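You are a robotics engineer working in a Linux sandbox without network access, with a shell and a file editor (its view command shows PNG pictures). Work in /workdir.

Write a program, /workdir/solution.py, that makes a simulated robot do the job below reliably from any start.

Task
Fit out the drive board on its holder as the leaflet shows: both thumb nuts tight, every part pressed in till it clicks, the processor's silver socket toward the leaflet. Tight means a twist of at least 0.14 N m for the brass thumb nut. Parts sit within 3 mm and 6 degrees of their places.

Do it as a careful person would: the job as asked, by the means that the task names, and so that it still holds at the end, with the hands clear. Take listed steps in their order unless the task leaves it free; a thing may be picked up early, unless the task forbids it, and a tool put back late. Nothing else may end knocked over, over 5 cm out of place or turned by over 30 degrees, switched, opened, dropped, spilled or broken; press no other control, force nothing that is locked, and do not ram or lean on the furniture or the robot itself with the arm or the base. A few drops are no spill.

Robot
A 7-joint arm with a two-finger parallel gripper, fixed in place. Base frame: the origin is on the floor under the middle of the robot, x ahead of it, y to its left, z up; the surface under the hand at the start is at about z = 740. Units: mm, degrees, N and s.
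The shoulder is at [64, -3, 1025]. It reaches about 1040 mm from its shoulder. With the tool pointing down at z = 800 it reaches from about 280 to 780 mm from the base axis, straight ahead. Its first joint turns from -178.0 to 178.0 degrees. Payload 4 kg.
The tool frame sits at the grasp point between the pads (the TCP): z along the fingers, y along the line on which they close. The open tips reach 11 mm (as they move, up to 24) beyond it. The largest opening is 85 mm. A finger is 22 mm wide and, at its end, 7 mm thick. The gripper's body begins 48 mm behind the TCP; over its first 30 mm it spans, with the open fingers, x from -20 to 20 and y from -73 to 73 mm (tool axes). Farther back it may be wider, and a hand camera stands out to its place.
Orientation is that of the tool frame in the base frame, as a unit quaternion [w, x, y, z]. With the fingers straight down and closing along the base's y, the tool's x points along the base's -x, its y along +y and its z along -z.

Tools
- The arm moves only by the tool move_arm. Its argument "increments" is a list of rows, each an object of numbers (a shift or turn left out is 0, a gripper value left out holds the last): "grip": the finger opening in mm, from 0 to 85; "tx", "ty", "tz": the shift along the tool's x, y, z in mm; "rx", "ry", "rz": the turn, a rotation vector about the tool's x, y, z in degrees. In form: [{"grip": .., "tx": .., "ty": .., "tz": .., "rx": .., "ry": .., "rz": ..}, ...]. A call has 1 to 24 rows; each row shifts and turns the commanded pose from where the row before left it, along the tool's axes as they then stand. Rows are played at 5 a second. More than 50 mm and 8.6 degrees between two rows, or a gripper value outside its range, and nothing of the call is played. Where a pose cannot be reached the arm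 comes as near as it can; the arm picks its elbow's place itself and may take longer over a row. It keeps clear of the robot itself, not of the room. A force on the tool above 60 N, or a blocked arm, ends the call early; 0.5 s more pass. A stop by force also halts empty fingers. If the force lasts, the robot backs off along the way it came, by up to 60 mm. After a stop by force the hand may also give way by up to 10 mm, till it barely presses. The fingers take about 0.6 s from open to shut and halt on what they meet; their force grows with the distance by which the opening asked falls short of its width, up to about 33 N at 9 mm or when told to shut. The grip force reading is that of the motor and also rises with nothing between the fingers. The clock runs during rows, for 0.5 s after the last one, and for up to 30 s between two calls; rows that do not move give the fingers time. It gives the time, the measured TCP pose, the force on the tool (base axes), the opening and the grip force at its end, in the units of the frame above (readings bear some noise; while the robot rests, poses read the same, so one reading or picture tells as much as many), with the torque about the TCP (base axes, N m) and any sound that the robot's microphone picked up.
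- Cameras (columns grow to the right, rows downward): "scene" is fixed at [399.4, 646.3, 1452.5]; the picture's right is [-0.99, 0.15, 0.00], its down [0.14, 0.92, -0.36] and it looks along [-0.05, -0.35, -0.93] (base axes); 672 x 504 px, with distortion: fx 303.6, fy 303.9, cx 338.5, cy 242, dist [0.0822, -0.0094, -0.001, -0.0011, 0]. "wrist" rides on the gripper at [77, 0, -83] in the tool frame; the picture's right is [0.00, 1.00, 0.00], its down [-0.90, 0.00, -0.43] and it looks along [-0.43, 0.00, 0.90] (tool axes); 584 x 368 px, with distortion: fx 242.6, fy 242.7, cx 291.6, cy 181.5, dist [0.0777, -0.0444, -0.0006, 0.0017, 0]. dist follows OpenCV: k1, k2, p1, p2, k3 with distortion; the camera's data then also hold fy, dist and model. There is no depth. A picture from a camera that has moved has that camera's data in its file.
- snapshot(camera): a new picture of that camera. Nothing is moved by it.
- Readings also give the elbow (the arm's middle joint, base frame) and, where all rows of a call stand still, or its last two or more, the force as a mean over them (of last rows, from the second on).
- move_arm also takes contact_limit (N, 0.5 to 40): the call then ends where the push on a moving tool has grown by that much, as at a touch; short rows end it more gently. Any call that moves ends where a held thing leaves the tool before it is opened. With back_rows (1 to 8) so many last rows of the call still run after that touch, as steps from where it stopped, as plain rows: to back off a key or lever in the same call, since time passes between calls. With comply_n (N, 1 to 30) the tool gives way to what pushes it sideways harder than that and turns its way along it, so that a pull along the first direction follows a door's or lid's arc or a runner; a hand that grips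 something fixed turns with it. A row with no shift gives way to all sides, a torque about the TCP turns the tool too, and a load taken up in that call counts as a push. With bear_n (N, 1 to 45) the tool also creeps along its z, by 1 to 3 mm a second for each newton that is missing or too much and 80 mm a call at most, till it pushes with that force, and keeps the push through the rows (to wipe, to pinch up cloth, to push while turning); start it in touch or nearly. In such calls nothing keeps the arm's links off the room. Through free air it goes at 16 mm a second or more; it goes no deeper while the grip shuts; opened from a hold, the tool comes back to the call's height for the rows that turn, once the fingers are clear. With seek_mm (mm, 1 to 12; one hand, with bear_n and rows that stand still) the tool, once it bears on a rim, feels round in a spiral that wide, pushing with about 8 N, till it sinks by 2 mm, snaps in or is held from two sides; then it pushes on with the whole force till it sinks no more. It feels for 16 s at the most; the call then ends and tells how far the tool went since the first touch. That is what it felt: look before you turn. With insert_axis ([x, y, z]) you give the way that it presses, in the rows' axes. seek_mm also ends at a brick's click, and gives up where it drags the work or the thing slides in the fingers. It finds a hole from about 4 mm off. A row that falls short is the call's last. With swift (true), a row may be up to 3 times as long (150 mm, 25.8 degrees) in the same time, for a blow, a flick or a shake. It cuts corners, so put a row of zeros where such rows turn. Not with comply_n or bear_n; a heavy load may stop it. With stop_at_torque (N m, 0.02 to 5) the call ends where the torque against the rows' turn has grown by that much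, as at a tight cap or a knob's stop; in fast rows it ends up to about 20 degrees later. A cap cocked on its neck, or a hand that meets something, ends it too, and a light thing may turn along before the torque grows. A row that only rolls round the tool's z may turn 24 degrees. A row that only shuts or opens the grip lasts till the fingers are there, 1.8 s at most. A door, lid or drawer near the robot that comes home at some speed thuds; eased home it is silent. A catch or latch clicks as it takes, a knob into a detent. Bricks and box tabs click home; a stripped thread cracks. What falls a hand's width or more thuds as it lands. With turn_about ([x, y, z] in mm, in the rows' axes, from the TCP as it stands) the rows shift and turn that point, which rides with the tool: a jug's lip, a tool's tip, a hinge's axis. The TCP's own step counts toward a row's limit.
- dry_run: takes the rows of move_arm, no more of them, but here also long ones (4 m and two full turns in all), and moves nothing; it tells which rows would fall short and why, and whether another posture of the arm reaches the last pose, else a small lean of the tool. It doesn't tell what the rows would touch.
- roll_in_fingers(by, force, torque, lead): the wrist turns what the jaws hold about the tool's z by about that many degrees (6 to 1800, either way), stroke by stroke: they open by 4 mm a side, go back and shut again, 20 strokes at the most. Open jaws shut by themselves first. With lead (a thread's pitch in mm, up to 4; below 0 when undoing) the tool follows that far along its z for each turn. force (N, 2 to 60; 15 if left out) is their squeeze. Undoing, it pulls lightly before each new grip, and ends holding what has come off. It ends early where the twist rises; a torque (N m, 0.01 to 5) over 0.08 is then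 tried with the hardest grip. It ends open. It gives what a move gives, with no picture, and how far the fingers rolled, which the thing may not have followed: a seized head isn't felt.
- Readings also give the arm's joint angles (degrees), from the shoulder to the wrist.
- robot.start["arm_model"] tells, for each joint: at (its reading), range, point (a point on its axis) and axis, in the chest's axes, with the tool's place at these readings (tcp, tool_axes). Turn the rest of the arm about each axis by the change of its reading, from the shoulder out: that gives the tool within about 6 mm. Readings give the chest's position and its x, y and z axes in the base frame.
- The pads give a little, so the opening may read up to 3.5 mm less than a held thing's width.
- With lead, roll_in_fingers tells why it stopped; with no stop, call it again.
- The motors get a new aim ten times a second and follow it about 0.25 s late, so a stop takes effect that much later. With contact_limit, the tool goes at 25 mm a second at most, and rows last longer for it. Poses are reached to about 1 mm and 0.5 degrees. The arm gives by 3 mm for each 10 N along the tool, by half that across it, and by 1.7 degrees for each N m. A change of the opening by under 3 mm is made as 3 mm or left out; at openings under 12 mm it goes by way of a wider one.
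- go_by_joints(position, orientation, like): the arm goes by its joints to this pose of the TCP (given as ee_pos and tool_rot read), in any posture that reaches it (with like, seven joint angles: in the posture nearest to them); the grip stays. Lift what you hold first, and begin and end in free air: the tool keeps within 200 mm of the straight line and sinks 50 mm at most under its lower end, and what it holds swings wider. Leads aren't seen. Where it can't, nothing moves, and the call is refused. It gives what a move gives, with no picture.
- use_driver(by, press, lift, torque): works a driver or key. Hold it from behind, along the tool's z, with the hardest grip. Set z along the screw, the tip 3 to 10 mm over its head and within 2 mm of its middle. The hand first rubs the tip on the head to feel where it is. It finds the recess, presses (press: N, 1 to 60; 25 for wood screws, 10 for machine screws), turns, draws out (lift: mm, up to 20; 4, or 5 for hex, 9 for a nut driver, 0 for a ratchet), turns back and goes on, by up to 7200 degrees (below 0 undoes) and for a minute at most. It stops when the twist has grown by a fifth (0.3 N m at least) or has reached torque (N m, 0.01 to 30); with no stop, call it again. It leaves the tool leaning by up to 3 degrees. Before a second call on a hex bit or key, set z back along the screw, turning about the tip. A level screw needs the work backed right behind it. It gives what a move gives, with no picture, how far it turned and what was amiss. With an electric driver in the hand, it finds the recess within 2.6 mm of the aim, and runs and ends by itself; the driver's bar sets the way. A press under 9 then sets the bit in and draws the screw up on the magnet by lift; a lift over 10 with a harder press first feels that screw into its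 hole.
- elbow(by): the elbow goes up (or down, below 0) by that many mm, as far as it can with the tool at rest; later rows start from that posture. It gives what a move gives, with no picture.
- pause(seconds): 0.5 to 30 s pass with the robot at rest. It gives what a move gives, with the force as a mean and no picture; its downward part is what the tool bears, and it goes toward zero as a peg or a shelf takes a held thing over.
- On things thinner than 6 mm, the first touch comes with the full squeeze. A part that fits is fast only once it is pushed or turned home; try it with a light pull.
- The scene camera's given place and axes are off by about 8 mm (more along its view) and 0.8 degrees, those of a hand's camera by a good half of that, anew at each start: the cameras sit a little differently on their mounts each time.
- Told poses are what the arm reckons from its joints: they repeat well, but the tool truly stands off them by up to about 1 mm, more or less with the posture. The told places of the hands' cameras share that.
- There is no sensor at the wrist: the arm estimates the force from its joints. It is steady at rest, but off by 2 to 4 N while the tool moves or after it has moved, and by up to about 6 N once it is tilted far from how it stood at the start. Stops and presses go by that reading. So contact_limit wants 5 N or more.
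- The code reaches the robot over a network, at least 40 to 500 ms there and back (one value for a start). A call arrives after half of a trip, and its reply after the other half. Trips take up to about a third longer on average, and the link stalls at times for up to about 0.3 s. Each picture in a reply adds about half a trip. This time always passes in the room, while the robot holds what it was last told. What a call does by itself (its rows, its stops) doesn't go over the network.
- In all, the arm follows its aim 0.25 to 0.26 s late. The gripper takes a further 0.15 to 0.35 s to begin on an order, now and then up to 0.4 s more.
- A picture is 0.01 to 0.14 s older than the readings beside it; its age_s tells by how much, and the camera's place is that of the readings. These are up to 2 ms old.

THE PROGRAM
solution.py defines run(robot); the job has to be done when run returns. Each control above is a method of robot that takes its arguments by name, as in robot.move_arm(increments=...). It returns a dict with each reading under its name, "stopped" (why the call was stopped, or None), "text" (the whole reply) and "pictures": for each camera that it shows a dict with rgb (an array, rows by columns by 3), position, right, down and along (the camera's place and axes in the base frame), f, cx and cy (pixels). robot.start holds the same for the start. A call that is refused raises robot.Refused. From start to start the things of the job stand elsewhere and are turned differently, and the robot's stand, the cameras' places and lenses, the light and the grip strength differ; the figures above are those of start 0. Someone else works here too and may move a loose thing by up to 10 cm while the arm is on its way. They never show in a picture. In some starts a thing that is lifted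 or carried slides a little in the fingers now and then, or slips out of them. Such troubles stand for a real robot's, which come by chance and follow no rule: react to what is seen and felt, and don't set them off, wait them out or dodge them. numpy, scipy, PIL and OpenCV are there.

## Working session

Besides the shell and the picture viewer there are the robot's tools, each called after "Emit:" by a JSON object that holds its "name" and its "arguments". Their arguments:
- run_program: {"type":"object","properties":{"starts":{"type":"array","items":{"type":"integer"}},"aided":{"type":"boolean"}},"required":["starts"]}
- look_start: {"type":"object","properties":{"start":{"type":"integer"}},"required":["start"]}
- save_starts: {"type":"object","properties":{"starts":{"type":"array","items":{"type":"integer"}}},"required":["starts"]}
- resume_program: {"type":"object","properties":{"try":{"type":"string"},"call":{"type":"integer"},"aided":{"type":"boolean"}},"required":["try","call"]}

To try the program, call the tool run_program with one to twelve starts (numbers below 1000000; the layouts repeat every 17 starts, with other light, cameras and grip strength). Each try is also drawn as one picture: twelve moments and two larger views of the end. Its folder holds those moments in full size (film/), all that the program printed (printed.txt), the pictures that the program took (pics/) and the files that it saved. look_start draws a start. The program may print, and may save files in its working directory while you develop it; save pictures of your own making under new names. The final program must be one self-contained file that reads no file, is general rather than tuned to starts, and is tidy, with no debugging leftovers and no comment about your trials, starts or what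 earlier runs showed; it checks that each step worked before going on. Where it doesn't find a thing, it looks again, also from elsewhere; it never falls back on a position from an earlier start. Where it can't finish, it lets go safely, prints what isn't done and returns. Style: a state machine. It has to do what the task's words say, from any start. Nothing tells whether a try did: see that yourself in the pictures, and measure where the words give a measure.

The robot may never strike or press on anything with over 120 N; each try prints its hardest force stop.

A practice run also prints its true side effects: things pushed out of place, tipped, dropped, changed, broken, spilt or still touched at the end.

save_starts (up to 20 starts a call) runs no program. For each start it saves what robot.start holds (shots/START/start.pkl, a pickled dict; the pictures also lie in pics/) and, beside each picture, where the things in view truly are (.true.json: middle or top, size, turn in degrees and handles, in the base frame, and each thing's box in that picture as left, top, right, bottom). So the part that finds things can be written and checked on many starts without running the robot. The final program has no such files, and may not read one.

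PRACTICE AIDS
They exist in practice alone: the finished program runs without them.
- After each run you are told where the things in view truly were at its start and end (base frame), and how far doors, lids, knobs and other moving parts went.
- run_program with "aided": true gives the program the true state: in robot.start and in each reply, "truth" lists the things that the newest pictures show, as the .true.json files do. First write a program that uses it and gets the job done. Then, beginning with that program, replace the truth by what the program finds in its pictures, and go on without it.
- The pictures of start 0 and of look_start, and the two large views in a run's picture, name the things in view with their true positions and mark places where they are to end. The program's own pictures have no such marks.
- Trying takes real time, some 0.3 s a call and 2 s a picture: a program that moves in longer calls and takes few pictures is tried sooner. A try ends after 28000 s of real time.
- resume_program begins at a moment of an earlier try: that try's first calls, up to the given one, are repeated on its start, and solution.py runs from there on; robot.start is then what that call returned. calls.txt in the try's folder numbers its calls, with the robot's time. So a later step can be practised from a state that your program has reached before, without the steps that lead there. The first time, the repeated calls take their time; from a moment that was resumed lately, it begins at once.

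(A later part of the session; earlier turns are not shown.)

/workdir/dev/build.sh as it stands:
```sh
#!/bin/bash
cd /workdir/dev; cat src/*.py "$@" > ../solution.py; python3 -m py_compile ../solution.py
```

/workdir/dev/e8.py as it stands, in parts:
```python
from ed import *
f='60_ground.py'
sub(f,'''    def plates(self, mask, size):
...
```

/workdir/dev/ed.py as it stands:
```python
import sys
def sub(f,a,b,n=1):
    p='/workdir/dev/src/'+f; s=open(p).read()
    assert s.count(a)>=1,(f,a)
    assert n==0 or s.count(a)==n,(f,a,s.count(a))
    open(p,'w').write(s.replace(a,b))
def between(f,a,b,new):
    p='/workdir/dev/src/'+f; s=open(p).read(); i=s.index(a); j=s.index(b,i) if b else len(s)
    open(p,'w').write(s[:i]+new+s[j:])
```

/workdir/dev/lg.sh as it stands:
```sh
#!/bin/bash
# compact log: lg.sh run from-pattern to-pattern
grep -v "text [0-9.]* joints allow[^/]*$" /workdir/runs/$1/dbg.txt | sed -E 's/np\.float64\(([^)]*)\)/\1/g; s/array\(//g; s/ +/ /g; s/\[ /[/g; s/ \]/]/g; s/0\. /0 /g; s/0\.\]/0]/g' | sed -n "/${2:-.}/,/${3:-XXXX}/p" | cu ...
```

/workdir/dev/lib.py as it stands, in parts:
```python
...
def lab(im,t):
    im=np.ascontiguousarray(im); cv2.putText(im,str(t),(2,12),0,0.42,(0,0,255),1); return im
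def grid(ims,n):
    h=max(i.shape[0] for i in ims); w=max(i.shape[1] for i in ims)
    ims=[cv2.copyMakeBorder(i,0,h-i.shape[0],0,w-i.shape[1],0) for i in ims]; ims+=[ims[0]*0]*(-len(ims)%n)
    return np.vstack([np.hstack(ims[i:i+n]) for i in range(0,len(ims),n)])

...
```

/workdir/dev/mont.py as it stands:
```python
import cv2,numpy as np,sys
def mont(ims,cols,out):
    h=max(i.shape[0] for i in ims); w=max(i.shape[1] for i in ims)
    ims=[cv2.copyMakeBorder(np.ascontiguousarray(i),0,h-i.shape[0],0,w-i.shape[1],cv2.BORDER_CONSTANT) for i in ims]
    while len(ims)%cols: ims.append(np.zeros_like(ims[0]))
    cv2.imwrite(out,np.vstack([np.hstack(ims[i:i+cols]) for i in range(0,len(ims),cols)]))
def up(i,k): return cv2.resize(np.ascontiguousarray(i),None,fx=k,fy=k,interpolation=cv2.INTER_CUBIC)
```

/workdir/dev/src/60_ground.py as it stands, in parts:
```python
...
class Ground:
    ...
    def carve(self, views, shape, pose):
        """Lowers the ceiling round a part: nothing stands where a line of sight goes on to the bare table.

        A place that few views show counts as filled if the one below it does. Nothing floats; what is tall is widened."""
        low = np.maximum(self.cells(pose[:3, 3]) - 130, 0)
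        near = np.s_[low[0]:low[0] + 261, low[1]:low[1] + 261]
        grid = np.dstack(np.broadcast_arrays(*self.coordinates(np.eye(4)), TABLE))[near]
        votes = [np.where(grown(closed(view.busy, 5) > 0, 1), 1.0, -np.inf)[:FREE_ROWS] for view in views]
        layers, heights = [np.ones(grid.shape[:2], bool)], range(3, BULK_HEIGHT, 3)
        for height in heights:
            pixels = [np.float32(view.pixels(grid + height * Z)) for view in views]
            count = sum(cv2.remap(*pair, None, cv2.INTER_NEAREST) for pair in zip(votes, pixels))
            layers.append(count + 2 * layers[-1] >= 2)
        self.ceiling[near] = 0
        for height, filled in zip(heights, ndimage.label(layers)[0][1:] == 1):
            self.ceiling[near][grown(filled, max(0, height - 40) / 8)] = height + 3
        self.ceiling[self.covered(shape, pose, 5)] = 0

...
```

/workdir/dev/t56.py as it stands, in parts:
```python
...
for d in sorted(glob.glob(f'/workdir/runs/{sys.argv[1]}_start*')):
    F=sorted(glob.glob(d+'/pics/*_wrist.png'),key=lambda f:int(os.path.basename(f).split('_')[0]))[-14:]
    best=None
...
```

View /tmp/a.png

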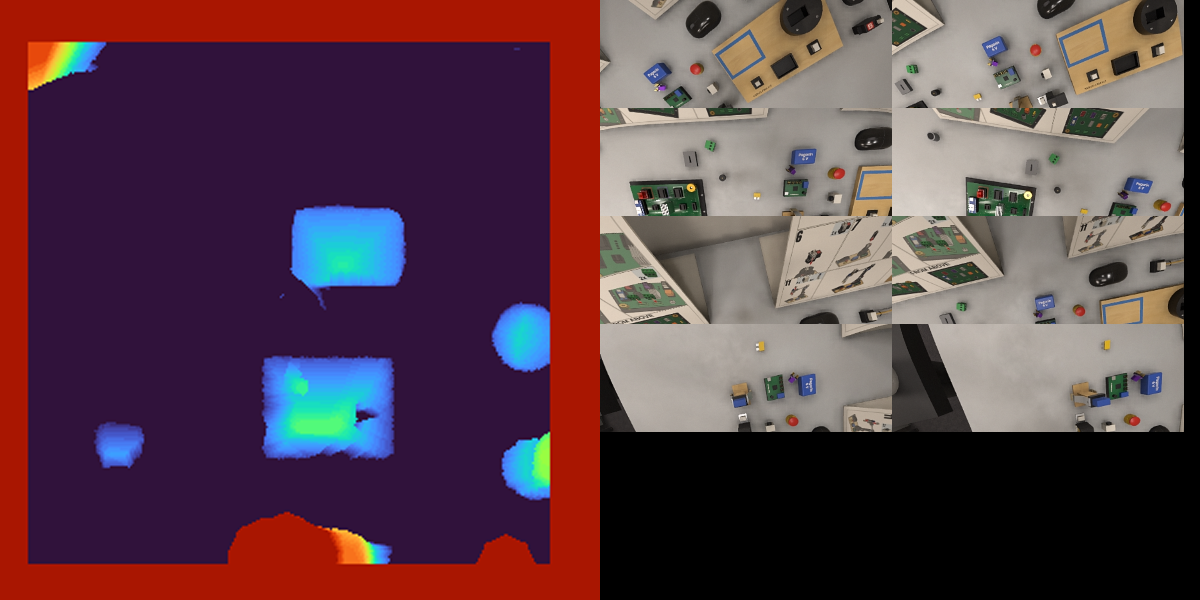

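```bash
cd /workdir/dev; W=130 ./lg.sh 067_start2034 "plan red driver: FIT" "Fitted: red" | grep -v "^ roll" | head -70; for r in 2027 2028 2032 2033 2039 2041 2050 2030; do W=120 ./lg.sh 067_start$r "plan fuse" "Fitted: fuse" | grep "plan\|gripped\|Interr" | grep -v "FIT\|gripped 1[89].[6-9]" | cut -c1-60 | tr '\n' ' '; echo; done
```

```text
[968] plan red driver: FIT c1 w10 lean -0>-0 from [459.25 379.81] to [607.8 286.97]
 v86 refit ([-0.01, -0.11, 0 , 0 , 0 , 0.15]), 'err [0.16 -1.25 0.15] yaw 131.0 tilt 0') flaw 0.25
 v87 slide -0.6 tilt -1
 gripped 9.9 26 [0 -0.34 -0.77 0.21 -0 0]
 v88 slide -0.1 tilt -1
 v88 align share 0.81 [-0.16 -0.22 0.24 0.01 0.04 0.02] 9.9 err [1.9 -1.15 -1.39] yaw -90.0 tilt 4
 insert 5 0 at [-0.2 -0.5 4.5] F [0.8, 0.1, 0.9] w 9.9
 insert 5 2 at [-1. -0.2 4.6] F [-0.1, -1.5, 4.2] w 9.9
 insert 7 2.5 at [-1.7 0 4.5] F [-1.0, 0.2, 5.6] w 9.9
 insert 9 3.5 at [-1.2 0.1 4.1] F [0.0, -0.3, 5.8] w 9.9
 insert 11 3.5 at [-0.7 0 4.1] F [0.3, 0.2, 8.3] w 9.9
 insert 13 3 at [-0.5 0 4.] F [0.2, 0.7, 9.5] w 9.9
 insert 15 2.5 at [-0.4 0 4.] F [1.8, 1.0, 9.9] w 9.9
 push 13 0 at [-0.3 0 3.9] F [0.9, 1.0, 9.6] w 9.9
 push 16 1.5 at [-0.2 -0.1 3.9] F [-0.5, 0.6, 13.3] w 9.9
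 push 19 1.5 at [-0.2 -0.1 4.] F [2.5, 1.8, 15.0] w 9.9
 push 22 1.5 at [-0 -0.2 3.9] F [3.4, 1.7, 15.7] w 9.9
 text 1061.2 stopped in row 1: the force on the tool changed by as much as was asked; the commanded pose now lies on the row's lin
 push 12 0 at [-0.3 0.1 4.8] F [-2.2, -1.0, 8.2] w 0.0
 push 18 1 at [-0.3 -0 4.7] F [1.5, -0.5, 12.4] w 0.0
 push 25 1 at [-0.2 0.1 4.5] F [0.0, -0.1, 19.7] w 0.0
 push 32 1 at [-0 0.3 4.6] F [-0.2, -0.4, 25.4] w 0.0
 push 36 1 at [0 0.4 4.5] F [0.0, -0.3, 28.9] w 0.0
Interrupted: the red driver does not click
 opening 0.0 [608.06 286.64 813.12]
[1082 v89] recover red driver
 POSTURE 1091.3 [459.17 244.59 882.05] [82.7 30.1 48. 126.6 12. 6.1 -55.5] [47. 24. 0 125. 78. 25. -119.]
 v89 stray (0.4, [-43.67, 39.72, 15.32]), 'tilt', 19, 'err [0.29 -1.2 -0.43] yaw -90.0 tilt 19') 9s
 retrieval (6, 15.4, 'lean', 0, 'side', 0.0)
 took 15.6
 retrieved
 v92 want red driver at [692.49 300.45]: ('red driver', 0.33, 'up', [0., 0., 1.]))
 second [0.25, 0.56] [0 0 1.] err [0.77 -1.24 0.15] yaw -92.0 tilt 0
[1137] plan red driver: FIT c1 w10 lean -0>-0 from [692.77 300.76] to [607.56 287.14]
 v94 refit ([-0.15, -0.55, 0 , 0 , 0 , 0.35]), 'err [0.23 -1.06 0.15] yaw -92.0 tilt 0') flaw 0.26
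 v95 slide -0.0 tilt -0
 gripped 9.9 26 [0 0.38 0.04 0.12 -0 0]
 v96 slide -0.4 tilt -3
 v96 align share 0.79 [0.06 0.26 0.11 -0.02 0 -0.02] 9.9 err [1.7 -1.7 -0.25] yaw 89.0 tilt 0
 insert 5 0 at [-0.3 -0.2 4.4] F [0.0, 2.5, 0.4] w 9.9
 insert 5 2 at [0.4 -0.3 1.2] F [1.9, 2.0, -1.9] w 9.9
 push 13 0 at [0.2 -0.2 -0.3] F [1.6, 2.2, 6.2] w 9.9
 push 16 1.5 at [0.3 -0.1 -0.4] F [3.4, 1.6, 9.2] w 9.9
 push 19 1.5 at [0.2 -0.1 -0.5] F [1.8, 3.1, 12.9] w 9.9
 heard snap 1188.0
 push 22 1.5 at [0.7 0.3 -1.6] F [2.7, 1.1, 13.7] w 9.9
Fitted: red driver
[1297] plan fuse: put c41 w19.1 lean 10>10 from [710.61 -120  gripped 19.2 30 [-0 -0.54 0 -0 0 -0.25] 
[1539] plan fuse: put c34 w24.1 lean -0>-0 from [741.41 -34.  gripped 23.8 34 [-0.32 -0.01 -0.02 0 0 0] 
[1398] plan fuse: put c32 w24.1 lean 0>-0 from [632.95 -49.1  gripped 22.9 29 [1.48 0.25 -0.44 0 0.07 0.04] 
[1725] plan fuse: put c25 w21.3 lean -0>-0 from [592. -93.44  gripped 21.3 42 [-0.19 -0.01 -0.05 -0 -0.26 0.07]  gripped 19.3 44 [-0.38 0 -0.14 0 0.02 -0] 
[1432] plan fuse: put c27 w21.3 lean -10>-10 from [756.34 21  gripped 19.2 44 [0.42 -0.19 -0.7 0 -0.1 0.03] 
[1455] plan fuse: put c22 w18.8 lean 40>40 from [814.59 189. 
[1653] plan fuse: put c20 w21.3 lean -0>-0 from [591.6 -95.0 
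```

```bash
cd /workdir/dev; python3 - <<'EOF'
from ed import *
sub('60_ground.py','''        A place that few views show counts as filled if the one below it does. Nothing floats; what is tall is widened."""''','''        A place that few views show counts as filled if the one below it does. Nothing floats; tall things widen."""''')
EOF
./build.sh; awk 'length>120{print FILENAME": "FNR}' ../solution.py; grep -n -i "debug\|trial\|pickle\|open(\|truth\|imwrite\|start [0-9]" ../solution.py; python3 -m pyflakes ../solution.py 2>&1 | head; wc -l ../solution.py; head -30 ../solution.py; cp ../solution.py final_v2.py
```

```text
1389:        trials = []
1393:            trials.append((patch.compare(pose), pose))
1395:        for _, pose in sorted(trials, key=lambda trial: trial[0]):
python3.13: No module named pyflakes
2491 ../solution.py
"""Fits out the drive board on its holder as the leaflet shows.

The wrist camera surveys the table and is calibrated on the holder. Then each of the leaflet's steps goes through the
states of Job: find the part, plan, pick it up (setting it down again till it lies right for fitting), align, insert,
and lay, tighten or press it. A step counts once the board is seen on its posts, the nut takes its torque, or the part
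has clicked. A mishap leads to the state recover, and from there to a new search for the part.
"""
import contextlib
import functools
import itertools
from collections import namedtuple

import cv2
import numpy as np
from scipy import ndimage
from scipy.spatial.transform import Rotation

# ---------------------------------------------------------------------------
# Geometry. Poses are 4 x 4 matrices; lengths are in mm and angles in degrees.
# ---------------------------------------------------------------------------

X, Y, Z = np.eye(3)


def shift(*xyz):
    pose = np.eye(4)
    pose[:3, 3] = np.hstack(xyz)
    return pose
```

Emit:
{"name": "run_program", "arguments": {"starts": [3001,3002,3003,3004,3005,3006,3007,3008,3009,3010,3011,3012]}}

```text
start 3001: the program ran to its end; ended at 1958 s after 856 calls; force stops 0; side effects: none; picture: runs/070_start3001/film.png
truly, at the start (base frame, mm): green drive board middle [555.0, 431.0, 754.0], turned 162.0 degrees; brass thumb nut middle [439.0, 23.0, 747.0], turned -42.0 degrees; brass thumb nut middle [748.0, 204.0, 747.0], turned -116.0 degrees; blue processor module middle [592.0, 23.0, 747.0], turned -96.0 degrees; red motor driver middle [494.0, -12.0, 747.0], turned 96.0 degrees; purple motor driver middle [727.0, -79.0, 747.0], turned 63.0 degrees; white motor driver middle [500.0, 177.0, 747.0], turned 145.0 degrees; orange relay middle [439.0, 252.0, 748.0], turned -156.0 degrees; round buzzer middle [691.0, 42.0, 749.0], turned 11.0 degrees; yellow fuse middle [635.0, -50.0, 742.0], turned 175.0 degrees; green terminal block middle [770.0, 66.0, 746.0], turned -25.0 degrees; green terminal block middle [507.0, 59.0, 746.0], turned -169.0 degrees; grey speed knob middle [774.0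, 363.0, 748.0], turned -151.0 degrees
truly, at the end (base frame, mm): green drive board middle [620.0, 195.0, 772.0], turned -90.0 degrees; brass thumb nut middle [671.0, 119.0, 767.0], turned 54.0 degrees; brass thumb nut middle [569.0, 271.0, 767.0], turned 152.0 degrees; blue processor module middle [622.0, 261.0, 769.0], turned -90.0 degrees; red motor driver middle [658.0, 239.0, 773.0], turned 90.0 degrees; purple motor driver middle [658.0, 199.0, 773.0], turned 90.0 degrees; white motor driver middle [658.0, 159.0, 773.0], turned 91.0 degrees; orange relay middle [619.0, 153.0, 773.0], turned 90.0 degrees; round buzzer middle [620.0, 225.0, 771.0], turned -89.0 degrees; yellow fuse middle [619.0, 123.0, 771.0], turned -89.0 degrees; green terminal block middle [576.0, 191.0, 773.0], turned 91.0 degrees; green terminal block middle [576.0, 227.0, 773.0], turned -90.0 degrees; grey speed knob middle [578.0, 153.0, 775.0], turned 180.0 degrees
truly, parts that move: flat brown box lid flap turns from 90 (shut) to 0 (open) degrees: 0 at the start, 0 to 0 on the way, 0 at the end
Fitted: board
Fitted: first thumb nut
Fitted: second thumb nut
Fitted: processor
Fitted: red driver
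Fitted: purple driver
Fitted: white driver
Fitted: buzzer
Fitted: relay
Interrupted: stopped in row 8: the held thing left the tool; the commanded pose is now the measured one
Fitted: fuse
Fitted: first terminal block
Fitted: second terminal block
Fitted: knob
All steps are done.

start 3002: the program ran to its end; ended at 2013 s after 839 calls; force stops 0; side effects: none; picture: runs/070_start3002/film.png
truly, at the start (base frame, mm): green drive board middle [421.0, 303.0, 754.0], turned -13.0 degrees; brass thumb nut middle [669.0, 384.0, 747.0], turned -47.0 degrees; brass thumb nut middle [521.0, 54.0, 747.0], turned -178.0 degrees; blue processor module middle [662.0, 9.0, 747.0], turned 61.0 degrees; red motor driver middle [755.0, 176.0, 747.0], turned -49.0 degrees; purple motor driver middle [418.0, 105.0, 747.0], turned 111.0 degrees; white motor driver middle [713.0, 230.0, 747.0], turned 7.0 degrees; orange relay middle [510.0, 126.0, 748.0], turned -105.0 degrees; round buzzer middle [622.0, 285.0, 749.0], turned 150.0 degrees; yellow fuse middle [590.0, -96.0, 742.0], turned 8.0 degrees; green terminal block middle [786.0, 260.0, 746.0], turned 66.0 degrees; green terminal block middle [569.0, -8.0, 746.0], turned 90.0 degrees; grey speed knob middle [659.0, 336.0, 748.0], turned 50.0 degrees; small gripper middle [565.0, -205.0, 801.0], turned -90.0 degrees; wooden gripper stand middle [565.0, -205.0, 786.0], turned -90.0 degrees; wrist servo middle [554.0, -295.0, 772.0], turned -90.0 degrees
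truly, at the end (base frame, mm): green drive board middle [620.0, 145.0, 772.0], turned -90.0 degrees; brass thumb nut middle [671.0, 69.0, 767.0], turned 119.0 degrees; brass thumb nut middle [569.0, 221.0, 767.0], turned -150.0 degrees; blue processor module middle [623.0, 211.0, 770.0], turned -90.0 degrees; red motor driver middle [658.0, 189.0, 773.0], turned 90.0 degrees; purple motor driver middle [658.0, 149.0, 773.0], turned 90.0 degrees; white motor driver middle [658.0, 109.0, 773.0], turned 90.0 degrees; orange relay middle [618.0, 103.0, 773.0], turned 90.0 degrees; round buzzer middle [620.0, 175.0, 771.0], turned -92.0 degrees; yellow fuse middle [618.0, 73.0, 771.0], turned -91.0 degrees; green terminal block middle [576.0, 178.0, 773.0], turned -90.0 degrees; green terminal block middle [576.0, 142.0, 773.0], turned 90.0 degrees; grey speed knob middle [578.0, 104.0, 775.0], turned 95.0 degrees
truly, parts that move: flat brown box lid flap turns from 90 (shut) to 0 (open) degrees: 0 at the start, 0 to 0 on the way, 0 at the end; flat brown box right lid wing turns from 90 (shut) to 0 (open) degrees: 0 at the start, 0 to 0 on the way, 0 at the end
Fitted: board
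Fitted: first thumb nut
Interrupted: the fingers did not close on the second thumb nut
Fitted: second thumb nut
Fitted: processor
Fitted: red driver
Fitted: purple driver
Fitted: white driver
Fitted: buzzer
Fitted: relay
Fitted: fuse
Fitted: first terminal block
Fitted: second terminal block
Fitted: knob
All steps are done.

start 3003: the program ran to its end; ended at 2032 s after 793 calls; force stops 0; side effects: none; picture: runs/070_start3003/film.png
truly, at the start (base frame, mm): green drive board middle [662.0, 524.0, 754.0], turned 146.0 degrees; brass thumb nut middle [428.0, 385.0, 747.0], turned 8.0 degrees; brass thumb nut middle [435.0, 454.0, 747.0], turned 129.0 degrees; blue processor module middle [381.0, 290.0, 747.0], turned 2.0 degrees; red motor driver middle [455.0, 331.0, 747.0], turned 11.0 degrees; purple motor driver middle [543.0, 60.0, 747.0], turned 61.0 degrees; white motor driver middle [448.0, 56.0, 747.0], turned -74.0 degrees; orange relay middle [751.0, 254.0, 748.0], turned -50.0 degrees; round buzzer middle [632.0, 80.0, 749.0], turned -72.0 degrees; yellow fuse middle [568.0, 139.0, 745.0], turned -51.0 degrees; green terminal block middle [495.0, 54.0, 746.0], turned 166.0 degrees; green terminal block middle [554.0, 14.0, 746.0], turned -114.0 degrees; grey speed knob middle [718.0, 113.0, 748.0], turned -89.0 degrees; small gripper middle [515.0, -105.0, 801.0], turned -90.0 degrees; wrist servo middle [504.0, -195.0, 772.0], turned -90.0 degrees; wooden gripper stand middle [515.0, -105.0, 786.0], turned -90.0 degrees
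truly, at the end (base frame, mm): green drive board middle [569.0, 244.0, 772.0], turned -90.0 degrees; brass thumb nut middle [519.0, 321.0, 767.0], turned -91.0 degrees; brass thumb nut middle [621.0, 169.0, 767.0], turned -155.0 degrees; blue processor module middle [572.0, 310.0, 769.0], turned -90.0 degrees; red motor driver middle [607.0, 288.0, 773.0], turned -90.0 degrees; purple motor driver middle [607.0, 248.0, 773.0], turned 90.0 degrees; white motor driver middle [607.0, 208.0, 773.0], turned 91.0 degrees; orange relay middle [568.0, 202.0, 773.0], turned -90.0 degrees; round buzzer middle [569.0, 274.0, 771.0], turned 91.0 degrees; yellow fuse middle [568.0, 172.0, 772.0], turned -90.0 degrees; green terminal block middle [525.0, 240.0, 773.0], turned 90.0 degrees; green terminal block middle [525.0, 277.0, 774.0], turned 89.0 degrees; grey speed knob middle [527.0, 202.0, 775.0], turned -74.0 degrees; grey fuse stand middle [690.0, 170.0, 744.0], turned -90.0 degrees
truly, parts that move: flat brown box lid flap turns from 90 (shut) to 0 (open) degrees: 0 at the start, 0 to 0 on the way, 0 at the end
Fitted: board
Fitted: first thumb nut
Fitted: second thumb nut
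Fitted: processor
Fitted: red driver
Fitted: purple driver
Fitted: white driver
Fitted: buzzer
Fitted: relay
Fitted: fuse
Fitted: first terminal block
Interrupted: stopped in row 6: the held thing left the tool; the commanded pose is now the measured one
Fitted: second terminal block
Fitted: knob
All steps are done.

start 3004: the program ran to its end; ended at 1950 s after 836 calls; force stops 0; side effects: none; picture: runs/070_start3004/film.png
truly, at the start (base frame, mm): green drive board middle [535.0, 453.0, 754.0], turned -149.0 degrees; brass thumb nut middle [728.0, 367.0, 747.0], turned -94.0 degrees; brass thumb nut middle [494.0, 270.0, 747.0], turned -54.0 degrees; blue processor module middle [443.0, 186.0, 747.0], turned 54.0 degrees; red motor driver middle [661.0, 7.0, 747.0], turned 168.0 degrees; purple motor driver middle [510.0, 146.0, 747.0], turned 139.0 degrees; white motor driver middle [720.0, 273.0, 747.0], turned 155.0 degrees; orange relay middle [543.0, 9.0, 748.0], turned 15.0 degrees; round buzzer middle [724.0, 225.0, 749.0], turned 37.0 degrees; yellow fuse middle [784.0, 302.0, 742.0], turned 147.0 degrees; green terminal block middle [632.0, 67.0, 746.0], turned -98.0 degrees; green terminal block middle [705.0, 70.0, 746.0], turned 176.0 degrees; grey speed knob middle [460.0, -30.0, 748.0], turned -110.0 degrees
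truly, at the end (base frame, mm): green drive board middle [619.0, 195.0, 772.0], turned -90.0 degrees; brass thumb nut middle [569.0, 271.0, 767.0], turned -118.0 degrees; brass thumb nut middle [671.0, 119.0, 767.0], turned 27.0 degrees; blue processor module middle [622.0, 261.0, 769.0], turned -90.0 degrees; red motor driver middle [657.0, 239.0, 773.0], turned 90.0 degrees; purple motor driver middle [657.0, 199.0, 773.0], turned 90.0 degrees; white motor driver middle [657.0, 159.0, 773.0], turned -89.0 degrees; orange relay middle [618.0, 153.0, 773.0], turned -90.0 degrees; round buzzer middle [619.0, 225.0, 771.0], turned -90.0 degrees; yellow fuse middle [618.0, 123.0, 772.0], turned -90.0 degrees; green terminal block middle [575.0, 191.0, 773.0], turned 90.0 degrees; green terminal block middle [575.0, 227.0, 773.0], turned 90.0 degrees; grey speed knob middle [577.0, 153.0, 775.0], turned -95.0 degrees
truly, parts that move: flat brown box lid flap turns from 90 (shut) to 0 (open) degrees: 0 at the start, 0 to 0 on the way, 0 at the end
Fitted: board
Fitted: first thumb nut
Fitted: second thumb nut
Fitted: processor
Fitted: red driver
Fitted: purple driver
Fitted: white driver
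Fitted: buzzer
Fitted: relay
Fitted: fuse
Fitted: first terminal block
Fitted: second terminal block
Fitted: knob
All steps are done.

start 3005: the program ran to its end; ended at 1809 s after 798 calls; force stops 0; side effects: none; picture: runs/070_start3005/film.png
truly, at the start (base frame, mm): green drive board middle [455.0, 271.0, 754.0], turned 16.0 degrees; brass thumb nut middle [524.0, 150.0, 747.0], turned 100.0 degrees; brass thumb nut middle [690.0, -74.0, 747.0], turned 33.0 degrees; blue processor module middle [634.0, -61.0, 747.0], turned -10.0 degrees; red motor driver middle [772.0, 121.0, 747.0], turned -71.0 degrees; purple motor driver middle [396.0, -44.0, 747.0], turned -154.0 degrees; white motor driver middle [455.0, 35.0, 747.0], turned -163.0 degrees; orange relay middle [534.0, -60.0, 748.0], turned -154.0 degrees; round buzzer middle [471.0, 121.0, 749.0], turned -140.0 degrees; yellow fuse middle [473.0, -113.0, 742.0], turned -175.0 degrees; green terminal block middle [729.0, 104.0, 746.0], turned 16.0 degrees; green terminal block middle [602.0, -189.0, 746.0], turned -117.0 degrees; grey speed knob middle [564.0, -113.0, 748.0], turned -113.0 degrees
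truly, at the end (base frame, mm): green drive board middle [620.0, 95.0, 772.0], turned -90.0 degrees; brass thumb nut middle [671.0, 19.0, 767.0], turned -131.0 degrees; brass thumb nut middle [569.0, 171.0, 767.0], turned -67.0 degrees; blue processor module middle [623.0, 161.0, 769.0], turned -90.0 degrees; red motor driver middle [658.0, 139.0, 773.0], turned 89.0 degrees; purple motor driver middle [658.0, 99.0, 773.0], turned 90.0 degrees; white motor driver middle [658.0, 59.0, 773.0], turned 89.0 degrees; orange relay middle [618.0, 53.0, 773.0], turned -90.0 degrees; round buzzer middle [620.0, 125.0, 771.0], turned 90.0 degrees; yellow fuse middle [618.0, 23.0, 771.0], turned -91.0 degrees; green terminal block middle [576.0, 127.0, 773.0], turned -90.0 degrees; green terminal block middle [576.0, 91.0, 773.0], turned 89.0 degrees; grey speed knob middle [578.0, 53.0, 775.0], turned -69.0 degrees
truly, parts that move: flat brown box lid flap turns from 90 (shut) to 0 (open) degrees: 0 at the start, 0 to 0 on the way, 0 at the end; flat brown box right lid wing turns from 90 (shut) to 0 (open) degrees: 0 at the start, 0 to 0 on the way, 0 at the end; flat brown box lid turns from 90 (shut) to 0 (open) degrees: 0 at the start, 0 to 0 on the way, 0 at the end
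Fitted: board
Fitted: first thumb nut
Fitted: second thumb nut
Fitted: processor
Fitted: red driver
Fitted: purple driver
Interrupted: the white driver has slid in the fingers
Fitted: white driver
Fitted: buzzer
Fitted: relay
Fitted: fuse
Fitted: first terminal block
Fitted: second terminal block
Fitted: knob
All steps are done.

start 3006: the program ran to its end; ended at 2354 s after 884 calls; force stops 0; side effects: none; picture: runs/070_start3006/film.png
truly, at the start (base frame, mm): green drive board middle [570.0, 390.0, 754.0], turned 0.0 degrees; brass thumb nut middle [735.0, 327.0, 747.0], turned 7.0 degrees; brass thumb nut middle [649.0, 483.0, 747.0], turned 101.0 degrees; blue processor module middle [510.0, -85.0, 747.0], turned -26.0 degrees; red motor driver middle [673.0, 178.0, 747.0], turned 107.0 degrees; purple motor driver middle [400.0, 112.0, 747.0], turned 152.0 degrees; white motor driver middle [361.0, 161.0, 747.0], turned -164.0 degrees; orange relay middle [716.0, -48.0, 748.0], turned 175.0 degrees; round buzzer middle [556.0, 305.0, 749.0], turned 24.0 degrees; yellow fuse middle [442.0, 241.0, 742.0], turned -61.0 degrees; green terminal block middle [732.0, 239.0, 746.0], turned 71.0 degrees; green terminal block middle [522.0, 34.0, 746.0], turned -43.0 degrees; grey speed knob middle [636.0, 39.0, 748.0], turned -98.0 degrees
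truly, at the end (base frame, mm): green drive board middle [570.0, 195.0, 772.0], turned -90.0 degrees; brass thumb nut middle [519.0, 271.0, 767.0], turned 24.0 degrees; brass thumb nut middle [621.0, 119.0, 767.0], turned 45.0 degrees; blue processor module middle [572.0, 261.0, 770.0], turned -90.0 degrees; red motor driver middle [608.0, 238.0, 773.0], turned -90.0 degrees; purple motor driver middle [608.0, 198.0, 773.0], turned 90.0 degrees; white motor driver middle [607.0, 158.0, 773.0], turned 90.0 degrees; orange relay middle [568.0, 153.0, 773.0], turned 90.0 degrees; round buzzer middle [570.0, 225.0, 771.0], turned -92.0 degrees; yellow fuse middle [568.0, 123.0, 772.0], turned -90.0 degrees; green terminal block middle [526.0, 191.0, 773.0], turned 90.0 degrees; green terminal block middle [526.0, 227.0, 773.0], turned -89.0 degrees; grey speed knob middle [527.0, 153.0, 775.0], turned -83.0 degrees; grey fuse stand middle [690.0, 120.0, 744.0], turned -90.0 degrees
truly, parts that move: flat brown box lid flap turns from 90 (shut) to 0 (open) degrees: 0 at the start, 0 to 0 on the way, 0 at the end
Fitted: board
Fitted: first thumb nut
Fitted: second thumb nut
Fitted: processor
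Fitted: red driver
Fitted: purple driver
Fitted: white driver
Fitted: buzzer
Fitted: relay
Fitted: fuse
Fitted: first terminal block
Fitted: second terminal block
Fitted: knob
All steps are done.

start 3007: the program ran to its end; ended at 2122 s after 852 calls; force stops 0; side effects: none; picture: runs/070_start3007/film.png
truly, at the start (base frame, mm): green drive board middle [467.0, 613.0, 754.0], turned -109.0 degrees; brass thumb nut middle [684.0, 214.0, 747.0], turned -158.0 degrees; brass thumb nut middle [639.0, 564.0, 747.0], turned 31.0 degrees; blue processor module middle [517.0, 166.0, 747.0], turned -165.0 degrees; red motor driver middle [410.0, 266.0, 747.0], turned -126.0 degrees; purple motor driver middle [394.0, 180.0, 747.0], turned 164.0 degrees; white motor driver middle [666.0, 268.0, 747.0], turned -86.0 degrees; orange relay middle [413.0, 439.0, 748.0], turned -79.0 degrees; round buzzer middle [488.0, 234.0, 749.0], turned -58.0 degrees; yellow fuse middle [425.0, 328.0, 742.0], turned -179.0 degrees; green terminal block middle [417.0, 382.0, 746.0], turned -162.0 degrees; green terminal block middle [711.0, 150.0, 746.0], turned 94.0 degrees; grey speed knob middle [635.0, 190.0, 748.0], turned -160.0 degrees; small gripper middle [515.0, 45.0, 801.0], turned -90.0 degrees; grey fuse stand middle [690.0, 320.0, 744.0], turned -90.0 degrees; wooden gripper stand middle [515.0, 45.0, 786.0], turned -90.0 degrees
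truly, at the end (base frame, mm): green drive board middle [569.0, 395.0, 772.0], turned -90.0 degrees; brass thumb nut middle [519.0, 471.0, 767.0], turned 56.0 degrees; brass thumb nut middle [621.0, 319.0, 767.0], turned 106.0 degrees; blue processor module middle [572.0, 460.0, 769.0], turned -90.0 degrees; red motor driver middle [607.0, 439.0, 773.0], turned 90.0 degrees; purple motor driver middle [607.0, 399.0, 773.0], turned -90.0 degrees; white motor driver middle [607.0, 359.0, 773.0], turned -90.0 degrees; orange relay middle [568.0, 352.0, 773.0], turned -90.0 degrees; yellow fuse middle [568.0, 323.0, 772.0], turned -91.0 degrees; green terminal block middle [525.0, 427.0, 773.0], turned 90.0 degrees; green terminal block middle [525.0, 391.0, 773.0], turned -91.0 degrees; grey speed knob middle [527.0, 353.0, 775.0], turned -175.0 degrees; small gripper middle [515.0, 45.0, 801.0], turned -90.0 degrees; wooden gripper stand middle [515.0, 45.0, 786.0], turned -90.0 degrees; grey fuse stand middle [690.0, 320.0, 744.0], turned -90.0 degrees; servo controller middle [605.0, 45.0, 751.0], turned -90.0 degrees
Fitted: board
Fitted: first thumb nut
Fitted: second thumb nut
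Fitted: processor
Fitted: red driver
Fitted: purple driver
Fitted: white driver
Fitted: buzzer
Fitted: relay
Fitted: fuse
Fitted: first terminal block
Fitted: second terminal block
Fitted: knob
All steps are done.

start 3008: the program ran to its end; ended at 1781 s after 714 calls; force stops 0; side effects: none; picture: runs/070_start3008/film.png
truly, at the start (base frame, mm): green drive board middle [490.0, 375.0, 754.0], turned 55.0 degrees; brass thumb nut middle [498.0, -90.0, 747.0], turned -107.0 degrees; brass thumb nut middle [468.0, 193.0, 747.0], turned -84.0 degrees; blue processor module middle [772.0, 5.0, 747.0], turned -102.0 degrees; red motor driver middle [546.0, 19.0, 747.0], turned -133.0 degrees; purple motor driver middle [667.0, -1.0, 747.0], turned 131.0 degrees; white motor driver middle [686.0, 369.0, 747.0], turned -55.0 degrees; orange relay middle [667.0, -89.0, 748.0], turned 149.0 degrees; round buzzer middle [742.0, -125.0, 749.0], turned 13.0 degrees; yellow fuse middle [755.0, 218.0, 742.0], turned -70.0 degrees; green terminal block middle [747.0, 145.0, 746.0], turned 83.0 degrees; green terminal block middle [580.0, -100.0, 746.0], turned -126.0 degrees; grey speed knob middle [594.0, -24.0, 748.0], turned -143.0 degrees
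truly, at the end (base frame, mm): green drive board middle [620.0, 145.0, 772.0], turned -90.0 degrees; brass thumb nut middle [569.0, 221.0, 767.0], turned -75.0 degrees; brass thumb nut middle [671.0, 69.0, 767.0], turned 81.0 degrees; blue processor module middle [622.0, 211.0, 770.0], turned -90.0 degrees; red motor driver middle [658.0, 189.0, 773.0], turned 90.0 degrees; purple motor driver middle [658.0, 149.0, 773.0], turned 91.0 degrees; white motor driver middle [657.0, 109.0, 773.0], turned 90.0 degrees; orange relay middle [667.0, -89.0, 748.0], turned 149.0 degrees; round buzzer middle [680.0, -165.0, 748.0], turned 99.0 degrees; yellow fuse middle [755.0, 218.0, 742.0], turned -70.0 degrees; green terminal block middle [747.0, 145.0, 746.0], turned 83.0 degrees; green terminal block middle [580.0, -100.0, 746.0], turned -126.0 degrees; grey speed knob middle [594.0, -24.0, 748.0], turned -143.0 degrees
truly, parts that move: flat brown box lid flap turns from 90 (shut) to 0 (open) degrees: 0 at the start, 0 to 0 on the way, 0 at the end; flat brown box right lid wing turns from 90 (shut) to 0 (open) degrees: 0 at the start, 0 to 0 on the way, 0 at the end
Fitted: board
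Fitted: first thumb nut
Fitted: second thumb nut
Fitted: processor
Fitted: red driver
Fitted: purple driver
Fitted: white driver
Interrupted: stopped in row 9: the held thing left the tool; the commanded pose is now the measured one
Giving up: the buzzer is not to be seen
Not done: buzzer, relay, fuse, first terminal block, second terminal block, knob

start 3009: the program ran to its end; ended at 1400 s after 483 calls; force stops 0; side effects: none; picture: runs/070_start3009/film.png
truly, at the start (base frame, mm): green drive board middle [566.0, 505.0, 754.0], turned -119.0 degrees; brass thumb nut middle [700.0, 375.0, 747.0], turned 135.0 degrees; brass thumb nut middle [422.0, 102.0, 747.0], turned -146.0 degrees; blue processor module middle [446.0, 322.0, 747.0], turned -7.0 degrees; red motor driver middle [600.0, -82.0, 747.0], turned 89.0 degrees; purple motor driver middle [343.0, 4.0, 747.0], turned 10.0 degrees; white motor driver middle [767.0, -50.0, 747.0], turned 148.0 degrees; orange relay middle [435.0, 178.0, 748.0], turned 92.0 degrees; round buzzer middle [645.0, 256.0, 749.0], turned 141.0 degrees; yellow fuse middle [604.0, 44.0, 742.0], turned 67.0 degrees; green terminal block middle [579.0, 333.0, 746.0], turned -114.0 degrees; green terminal block middle [521.0, 21.0, 746.0], turned 51.0 degrees; grey speed knob middle [639.0, -82.0, 748.0], turned 28.0 degrees
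truly, at the end (base frame, mm): green drive board middle [569.0, 195.0, 772.0], turned -90.0 degrees; brass thumb nut middle [519.0, 271.0, 767.0], turned 150.0 degrees; brass thumb nut middle [621.0, 119.0, 767.0], turned 65.0 degrees; blue processor module middle [572.0, 261.0, 770.0], turned -90.0 degrees; red motor driver middle [607.0, 239.0, 773.0], turned 90.0 degrees; purple motor driver middle [607.0, 199.0, 773.0], turned 90.0 degrees; orange relay middle [435.0, 178.0, 748.0], turned 92.0 degrees; round buzzer middle [645.0, 256.0, 749.0], turned 141.0 degrees; yellow fuse middle [604.0, 44.0, 742.0], turned 67.0 degrees; green terminal block middle [579.0, 333.0, 746.0], turned -114.0 degrees; green terminal block middle [521.0, 21.0, 746.0], turned 51.0 degrees; grey speed knob middle [639.0, -82.0, 748.0], turned 28.0 degrees; grey fuse stand middle [690.0, 120.0, 744.0], turned -90.0 degrees
truly, parts that move: flat brown box lid flap turns from 90 (shut) to 0 (open) degrees: 0 at the start, 0 to 0 on the way, 0 at the end
Fitted: board
Fitted: first thumb nut
Fitted: second thumb nut
Fitted: processor
Fitted: red driver
Fitted: purple driver
Interrupted: stopped in row 14: the held thing left the tool; the commanded pose is now the measured one
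Giving up: there is no way to take the white driver
Not done: white driver, buzzer, relay, fuse, first terminal block, second terminal block, knob

start 3010: the program ran to its end; ended at 1971 s after 826 calls; force stops 0; side effects: none; picture: runs/070_start3010/film.png
truly, at the start (base frame, mm): green drive board middle [473.0, 274.0, 754.0], turned -99.0 degrees; brass thumb nut middle [841.0, 382.0, 747.0], turned -128.0 degrees; brass thumb nut middle [658.0, 385.0, 747.0], turned -125.0 degrees; blue processor module middle [470.0, 136.0, 747.0], turned 13.0 degrees; red motor driver middle [750.0, 195.0, 747.0], turned -116.0 degrees; purple motor driver middle [842.0, 111.0, 747.0], turned 4.0 degrees; white motor driver middle [707.0, -83.0, 747.0], turned -45.0 degrees; orange relay middle [465.0, 67.0, 748.0], turned 35.0 degrees; round buzzer middle [500.0, 17.0, 749.0], turned 98.0 degrees; yellow fuse middle [815.0, 193.0, 742.0], turned -98.0 degrees; green terminal block middle [675.0, 35.0, 746.0], turned -142.0 degrees; green terminal block middle [634.0, -95.0, 746.0], turned -120.0 degrees; grey speed knob middle [554.0, 151.0, 748.0], turned 62.0 degrees
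truly, at the end (base frame, mm): green drive board middle [669.0, 195.0, 772.0], turned -90.0 degrees; brass thumb nut middle [721.0, 119.0, 767.0], turned 23.0 degrees; brass thumb nut middle [619.0, 271.0, 767.0], turned 145.0 degrees; blue processor module middle [672.0, 261.0, 769.0], turned -90.0 degrees; red motor driver middle [707.0, 239.0, 773.0], turned -90.0 degrees; purple motor driver middle [707.0, 199.0, 773.0], turned 90.0 degrees; white motor driver middle [707.0, 159.0, 773.0], turned 90.0 degrees; orange relay middle [668.0, 153.0, 773.0], turned -90.0 degrees; round buzzer middle [669.0, 225.0, 771.0], turned 91.0 degrees; yellow fuse middle [668.0, 123.0, 771.0], turned -90.0 degrees; green terminal block middle [625.0, 227.0, 773.0], turned -89.0 degrees; green terminal block middle [625.0, 191.0, 773.0], turned 90.0 degrees; grey speed knob middle [627.0, 153.0, 775.0], turned 107.0 degrees
truly, parts that move: flat brown box lid flap turns from 90 (shut) to 0 (open) degrees: 0 at the start, 0 to 0 on the way, 0 at the end
Fitted: board
Fitted: first thumb nut
Fitted: second thumb nut
Fitted: processor
Fitted: red driver
Fitted: purple driver
Fitted: white driver
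Fitted: buzzer
Fitted: relay
Fitted: fuse
Fitted: first terminal block
Fitted: second terminal block
Fitted: knob
All steps are done.

start 3011: the program ran to its end; ended at 2321 s after 1025 calls; force stops 0; side effects: none; picture: runs/070_start3011/film.png
truly, at the start (base frame, mm): green drive board middle [533.0, 477.0, 754.0], turned 106.0 degrees; brass thumb nut middle [504.0, 206.0, 747.0], turned -150.0 degrees; brass thumb nut middle [647.0, 382.0, 747.0], turned -108.0 degrees; blue processor module middle [542.0, 44.0, 747.0], turned 89.0 degrees; red motor driver middle [715.0, 171.0, 747.0], turned 86.0 degrees; purple motor driver middle [749.0, 12.0, 747.0], turned -121.0 degrees; white motor driver middle [506.0, 282.0, 747.0], turned -129.0 degrees; orange relay middle [418.0, 16.0, 748.0], turned -49.0 degrees; round buzzer middle [390.0, 207.0, 749.0], turned -133.0 degrees; yellow fuse middle [607.0, -90.0, 742.0], turned 59.0 degrees; green terminal block middle [589.0, -35.0, 746.0], turned 101.0 degrees; green terminal block middle [762.0, 206.0, 746.0], turned 147.0 degrees; grey speed knob middle [796.0, 354.0, 748.0], turned -119.0 degrees; small gripper middle [565.0, -155.0, 801.0], turned -90.0 degrees; wooden gripper stand middle [565.0, -155.0, 786.0], turned -90.0 degrees; wrist servo middle [554.0, -245.0, 772.0], turned -90.0 degrees
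truly, at the end (base frame, mm): green drive board middle [619.0, 195.0, 772.0], turned -90.0 degrees; brass thumb nut middle [671.0, 119.0, 767.0], turned 56.0 degrees; brass thumb nut middle [569.0, 271.0, 767.0], turned 155.0 degrees; blue processor module middle [622.0, 261.0, 769.0], turned -90.0 degrees; red motor driver middle [657.0, 239.0, 773.0], turned 90.0 degrees; purple motor driver middle [657.0, 199.0, 773.0], turned 90.0 degrees; white motor driver middle [657.0, 159.0, 773.0], turned 90.0 degrees; orange relay middle [618.0, 153.0, 773.0], turned 90.0 degrees; round buzzer middle [619.0, 225.0, 771.0], turned 92.0 degrees; yellow fuse middle [618.0, 123.0, 772.0], turned -90.0 degrees; green terminal block middle [575.0, 191.0, 773.0], turned 90.0 degrees; green terminal block middle [575.0, 227.0, 773.0], turned 90.0 degrees; grey speed knob middle [577.0, 153.0, 775.0], turned -69.0 degrees
truly, parts that move: flat brown box lid flap turns from 90 (shut) to 0 (open) degrees: 0 at the start, 0 to 0 on the way, 0 at the end
Interrupted: the board has slid in the fingers
Interrupted: the fingers did not close on the board
Fitted: board
Fitted: first thumb nut
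Fitted: second thumb nut
Fitted: processor
Fitted: red driver
Fitted: purple driver
Fitted: white driver
Fitted: buzzer
Interrupted: stopped in row 21: the held thing left the tool; the commanded pose is now the measured one
Fitted: relay
Fitted: fuse
Fitted: first terminal block
Interrupted: stopped in row 13: the held thing left the tool; the commanded pose is now the measured one
Fitted: second terminal block
Fitted: knob
All steps are done.

start 3012: the program ran to its end; ended at 1951 s after 830 calls; force stops 0; side effects: none; picture: runs/070_start3012/film.png
truly, at the start (base frame, mm): green drive board middle [738.0, 369.0, 754.0], turned 51.0 degrees; brass thumb nut middle [829.0, -62.0, 747.0], turned 134.0 degrees; brass thumb nut middle [510.0, 157.0, 747.0], turned -115.0 degrees; blue processor module middle [505.0, 22.0, 747.0], turned -99.0 degrees; red motor driver middle [760.0, -39.0, 747.0], turned 106.0 degrees; purple motor driver middle [755.0, 228.0, 747.0], turned 111.0 degrees; white motor driver middle [577.0, -73.0, 747.0], turned 154.0 degrees; orange relay middle [651.0, -112.0, 748.0], turned -95.0 degrees; round buzzer middle [540.0, 108.0, 749.0], turned 31.0 degrees; yellow fuse middle [771.0, 133.0, 742.0], turned 108.0 degrees; green terminal block middle [604.0, -159.0, 746.0], turned 103.0 degrees; green terminal block middle [519.0, -124.0, 746.0], turned 54.0 degrees; grey speed knob middle [465.0, -54.0, 748.0], turned 88.0 degrees; small gripper middle [615.0, -255.0, 801.0], turned -90.0 degrees; wooden gripper stand middle [615.0, -255.0, 786.0], turned -90.0 degrees; wrist servo middle [604.0, -345.0, 772.0], turned -90.0 degrees
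truly, at the end (base frame, mm): green drive board middle [669.0, 95.0, 772.0], turned -90.0 degrees; brass thumb nut middle [619.0, 171.0, 767.0], turned 57.0 degrees; brass thumb nut middle [721.0, 19.0, 767.0], turned 60.0 degrees; blue processor module middle [672.0, 161.0, 769.0], turned -90.0 degrees; red motor driver middle [707.0, 139.0, 773.0], turned 90.0 degrees; purple motor driver middle [707.0, 99.0, 773.0], turned 90.0 degrees; white motor driver middle [707.0, 59.0, 773.0], turned 90.0 degrees; orange relay middle [668.0, 53.0, 773.0], turned -90.0 degrees; round buzzer middle [669.0, 125.0, 771.0], turned -89.0 degrees; yellow fuse middle [668.0, 23.0, 771.0], turned -90.0 degrees; green terminal block middle [625.0, 91.0, 773.0], turned 90.0 degrees; green terminal block middle [625.0, 127.0, 773.0], turned -90.0 degrees; grey speed knob middle [627.0, 53.0, 775.0], turned 178.0 degrees
truly, parts that move: flat brown box lid flap turns from 90 (shut) to 0 (open) degrees: 0 at the start, 0 to 0 on the way, 0 at the end; flat brown box right lid wing turns from 90 (shut) to 0 (open) degrees: 0 at the start, 0 to 0 on the way, 0 at the end; flat brown box lid turns from 90 (shut) to 0 (open) degrees: 0 at the start, 0 to 0 on the way, 0 at the end
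Interrupted: the fingers did not close on the board
Fitted: board
Fitted: first thumb nut
Fitted: second thumb nut
Fitted: processor
Fitted: red driver
Fitted: purple driver
Fitted: white driver
Fitted: buzzer
Fitted: relay
Fitted: fuse
Fitted: first terminal block
Fitted: second terminal block
Fitted: knob
All steps are done.
```

```bash
cd /workdir/dev; ls /workdir/runs/070_start3008/pics | grep png | tail -95 | tr '\n' ' ' | sed 's/_wrist.png//g'; echo; ls /workdir/runs/070_start3009/pics | grep png | tail -30 | tr '\n' ' '| sed 's/_wrist.png//g'; cat /workdir/runs/070_start3009/pics/$(ls /workdir/runs/070_start3009/pics | grep json | tail -1)
cat > t65.py <<'EOF'
from lib import *
d=sys.argv[1]; a,b=int(sys.argv[2]),int(sys.argv[3]); k=float(sys.argv[4]) if len(sys.argv)>4 else 0.5
F=sorted(glob.glob(f'/workdir/runs/{d}/pics/*_wrist.png'),key=lambda f:int(os.path.basename(f).split('_')[0]))
ims=[lab(cv2.resize(cv2.imread(f)[:290],None,fx=k,fy=k,interpolation=cv2.INTER_AREA),f'{i} '+os.path.basename(f)[:4]) for i,f in list(enumerate(F))[a:b or None]]
cv2.imwrite('/tmp/a.png',grid(ims,int(2.1/k)))
EOF
python3 t65.py 070_start3009 -28 0
```

```text
531 538 544 546 550 554 556 558 561 564 567 569 571 573 575 577 579 581 583 586 588 590 592 594 596 599 602 605 607 609 611 613 615 617 619 621 624 626 628 632 636 638 640 642 644 647 649 651 654 657 661 663 665 669 671 673 675 677 680 682 684 686 688 690 692 694 697 699 702 705 708 710 713 715 717 720 722 724 726 729 733 735 737 740 742 744 746 749 752 755 757 760 762 764 766 
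451 453 455 457 459 461 463 465 467 469 471 474 476 479 492 494 498 502 504 506 509 511 514 517 520 523 526 529 531 533 {"position": [669.6, -19.8, 1087.7], "right": [0.9992, -0.0384, 0.002], "down": [-0.0374, -0.9567, 0.2887], "along": [-0.0092, -0.2886, -0.9575], "f": 242.6, "cx": 291.6, "cy": 181.5, "fy": 242.7, "dist": [0.0777, -0.0444, -0.0006, 0.0017, 0], "model": "radial", "age_s": 0.049}
```

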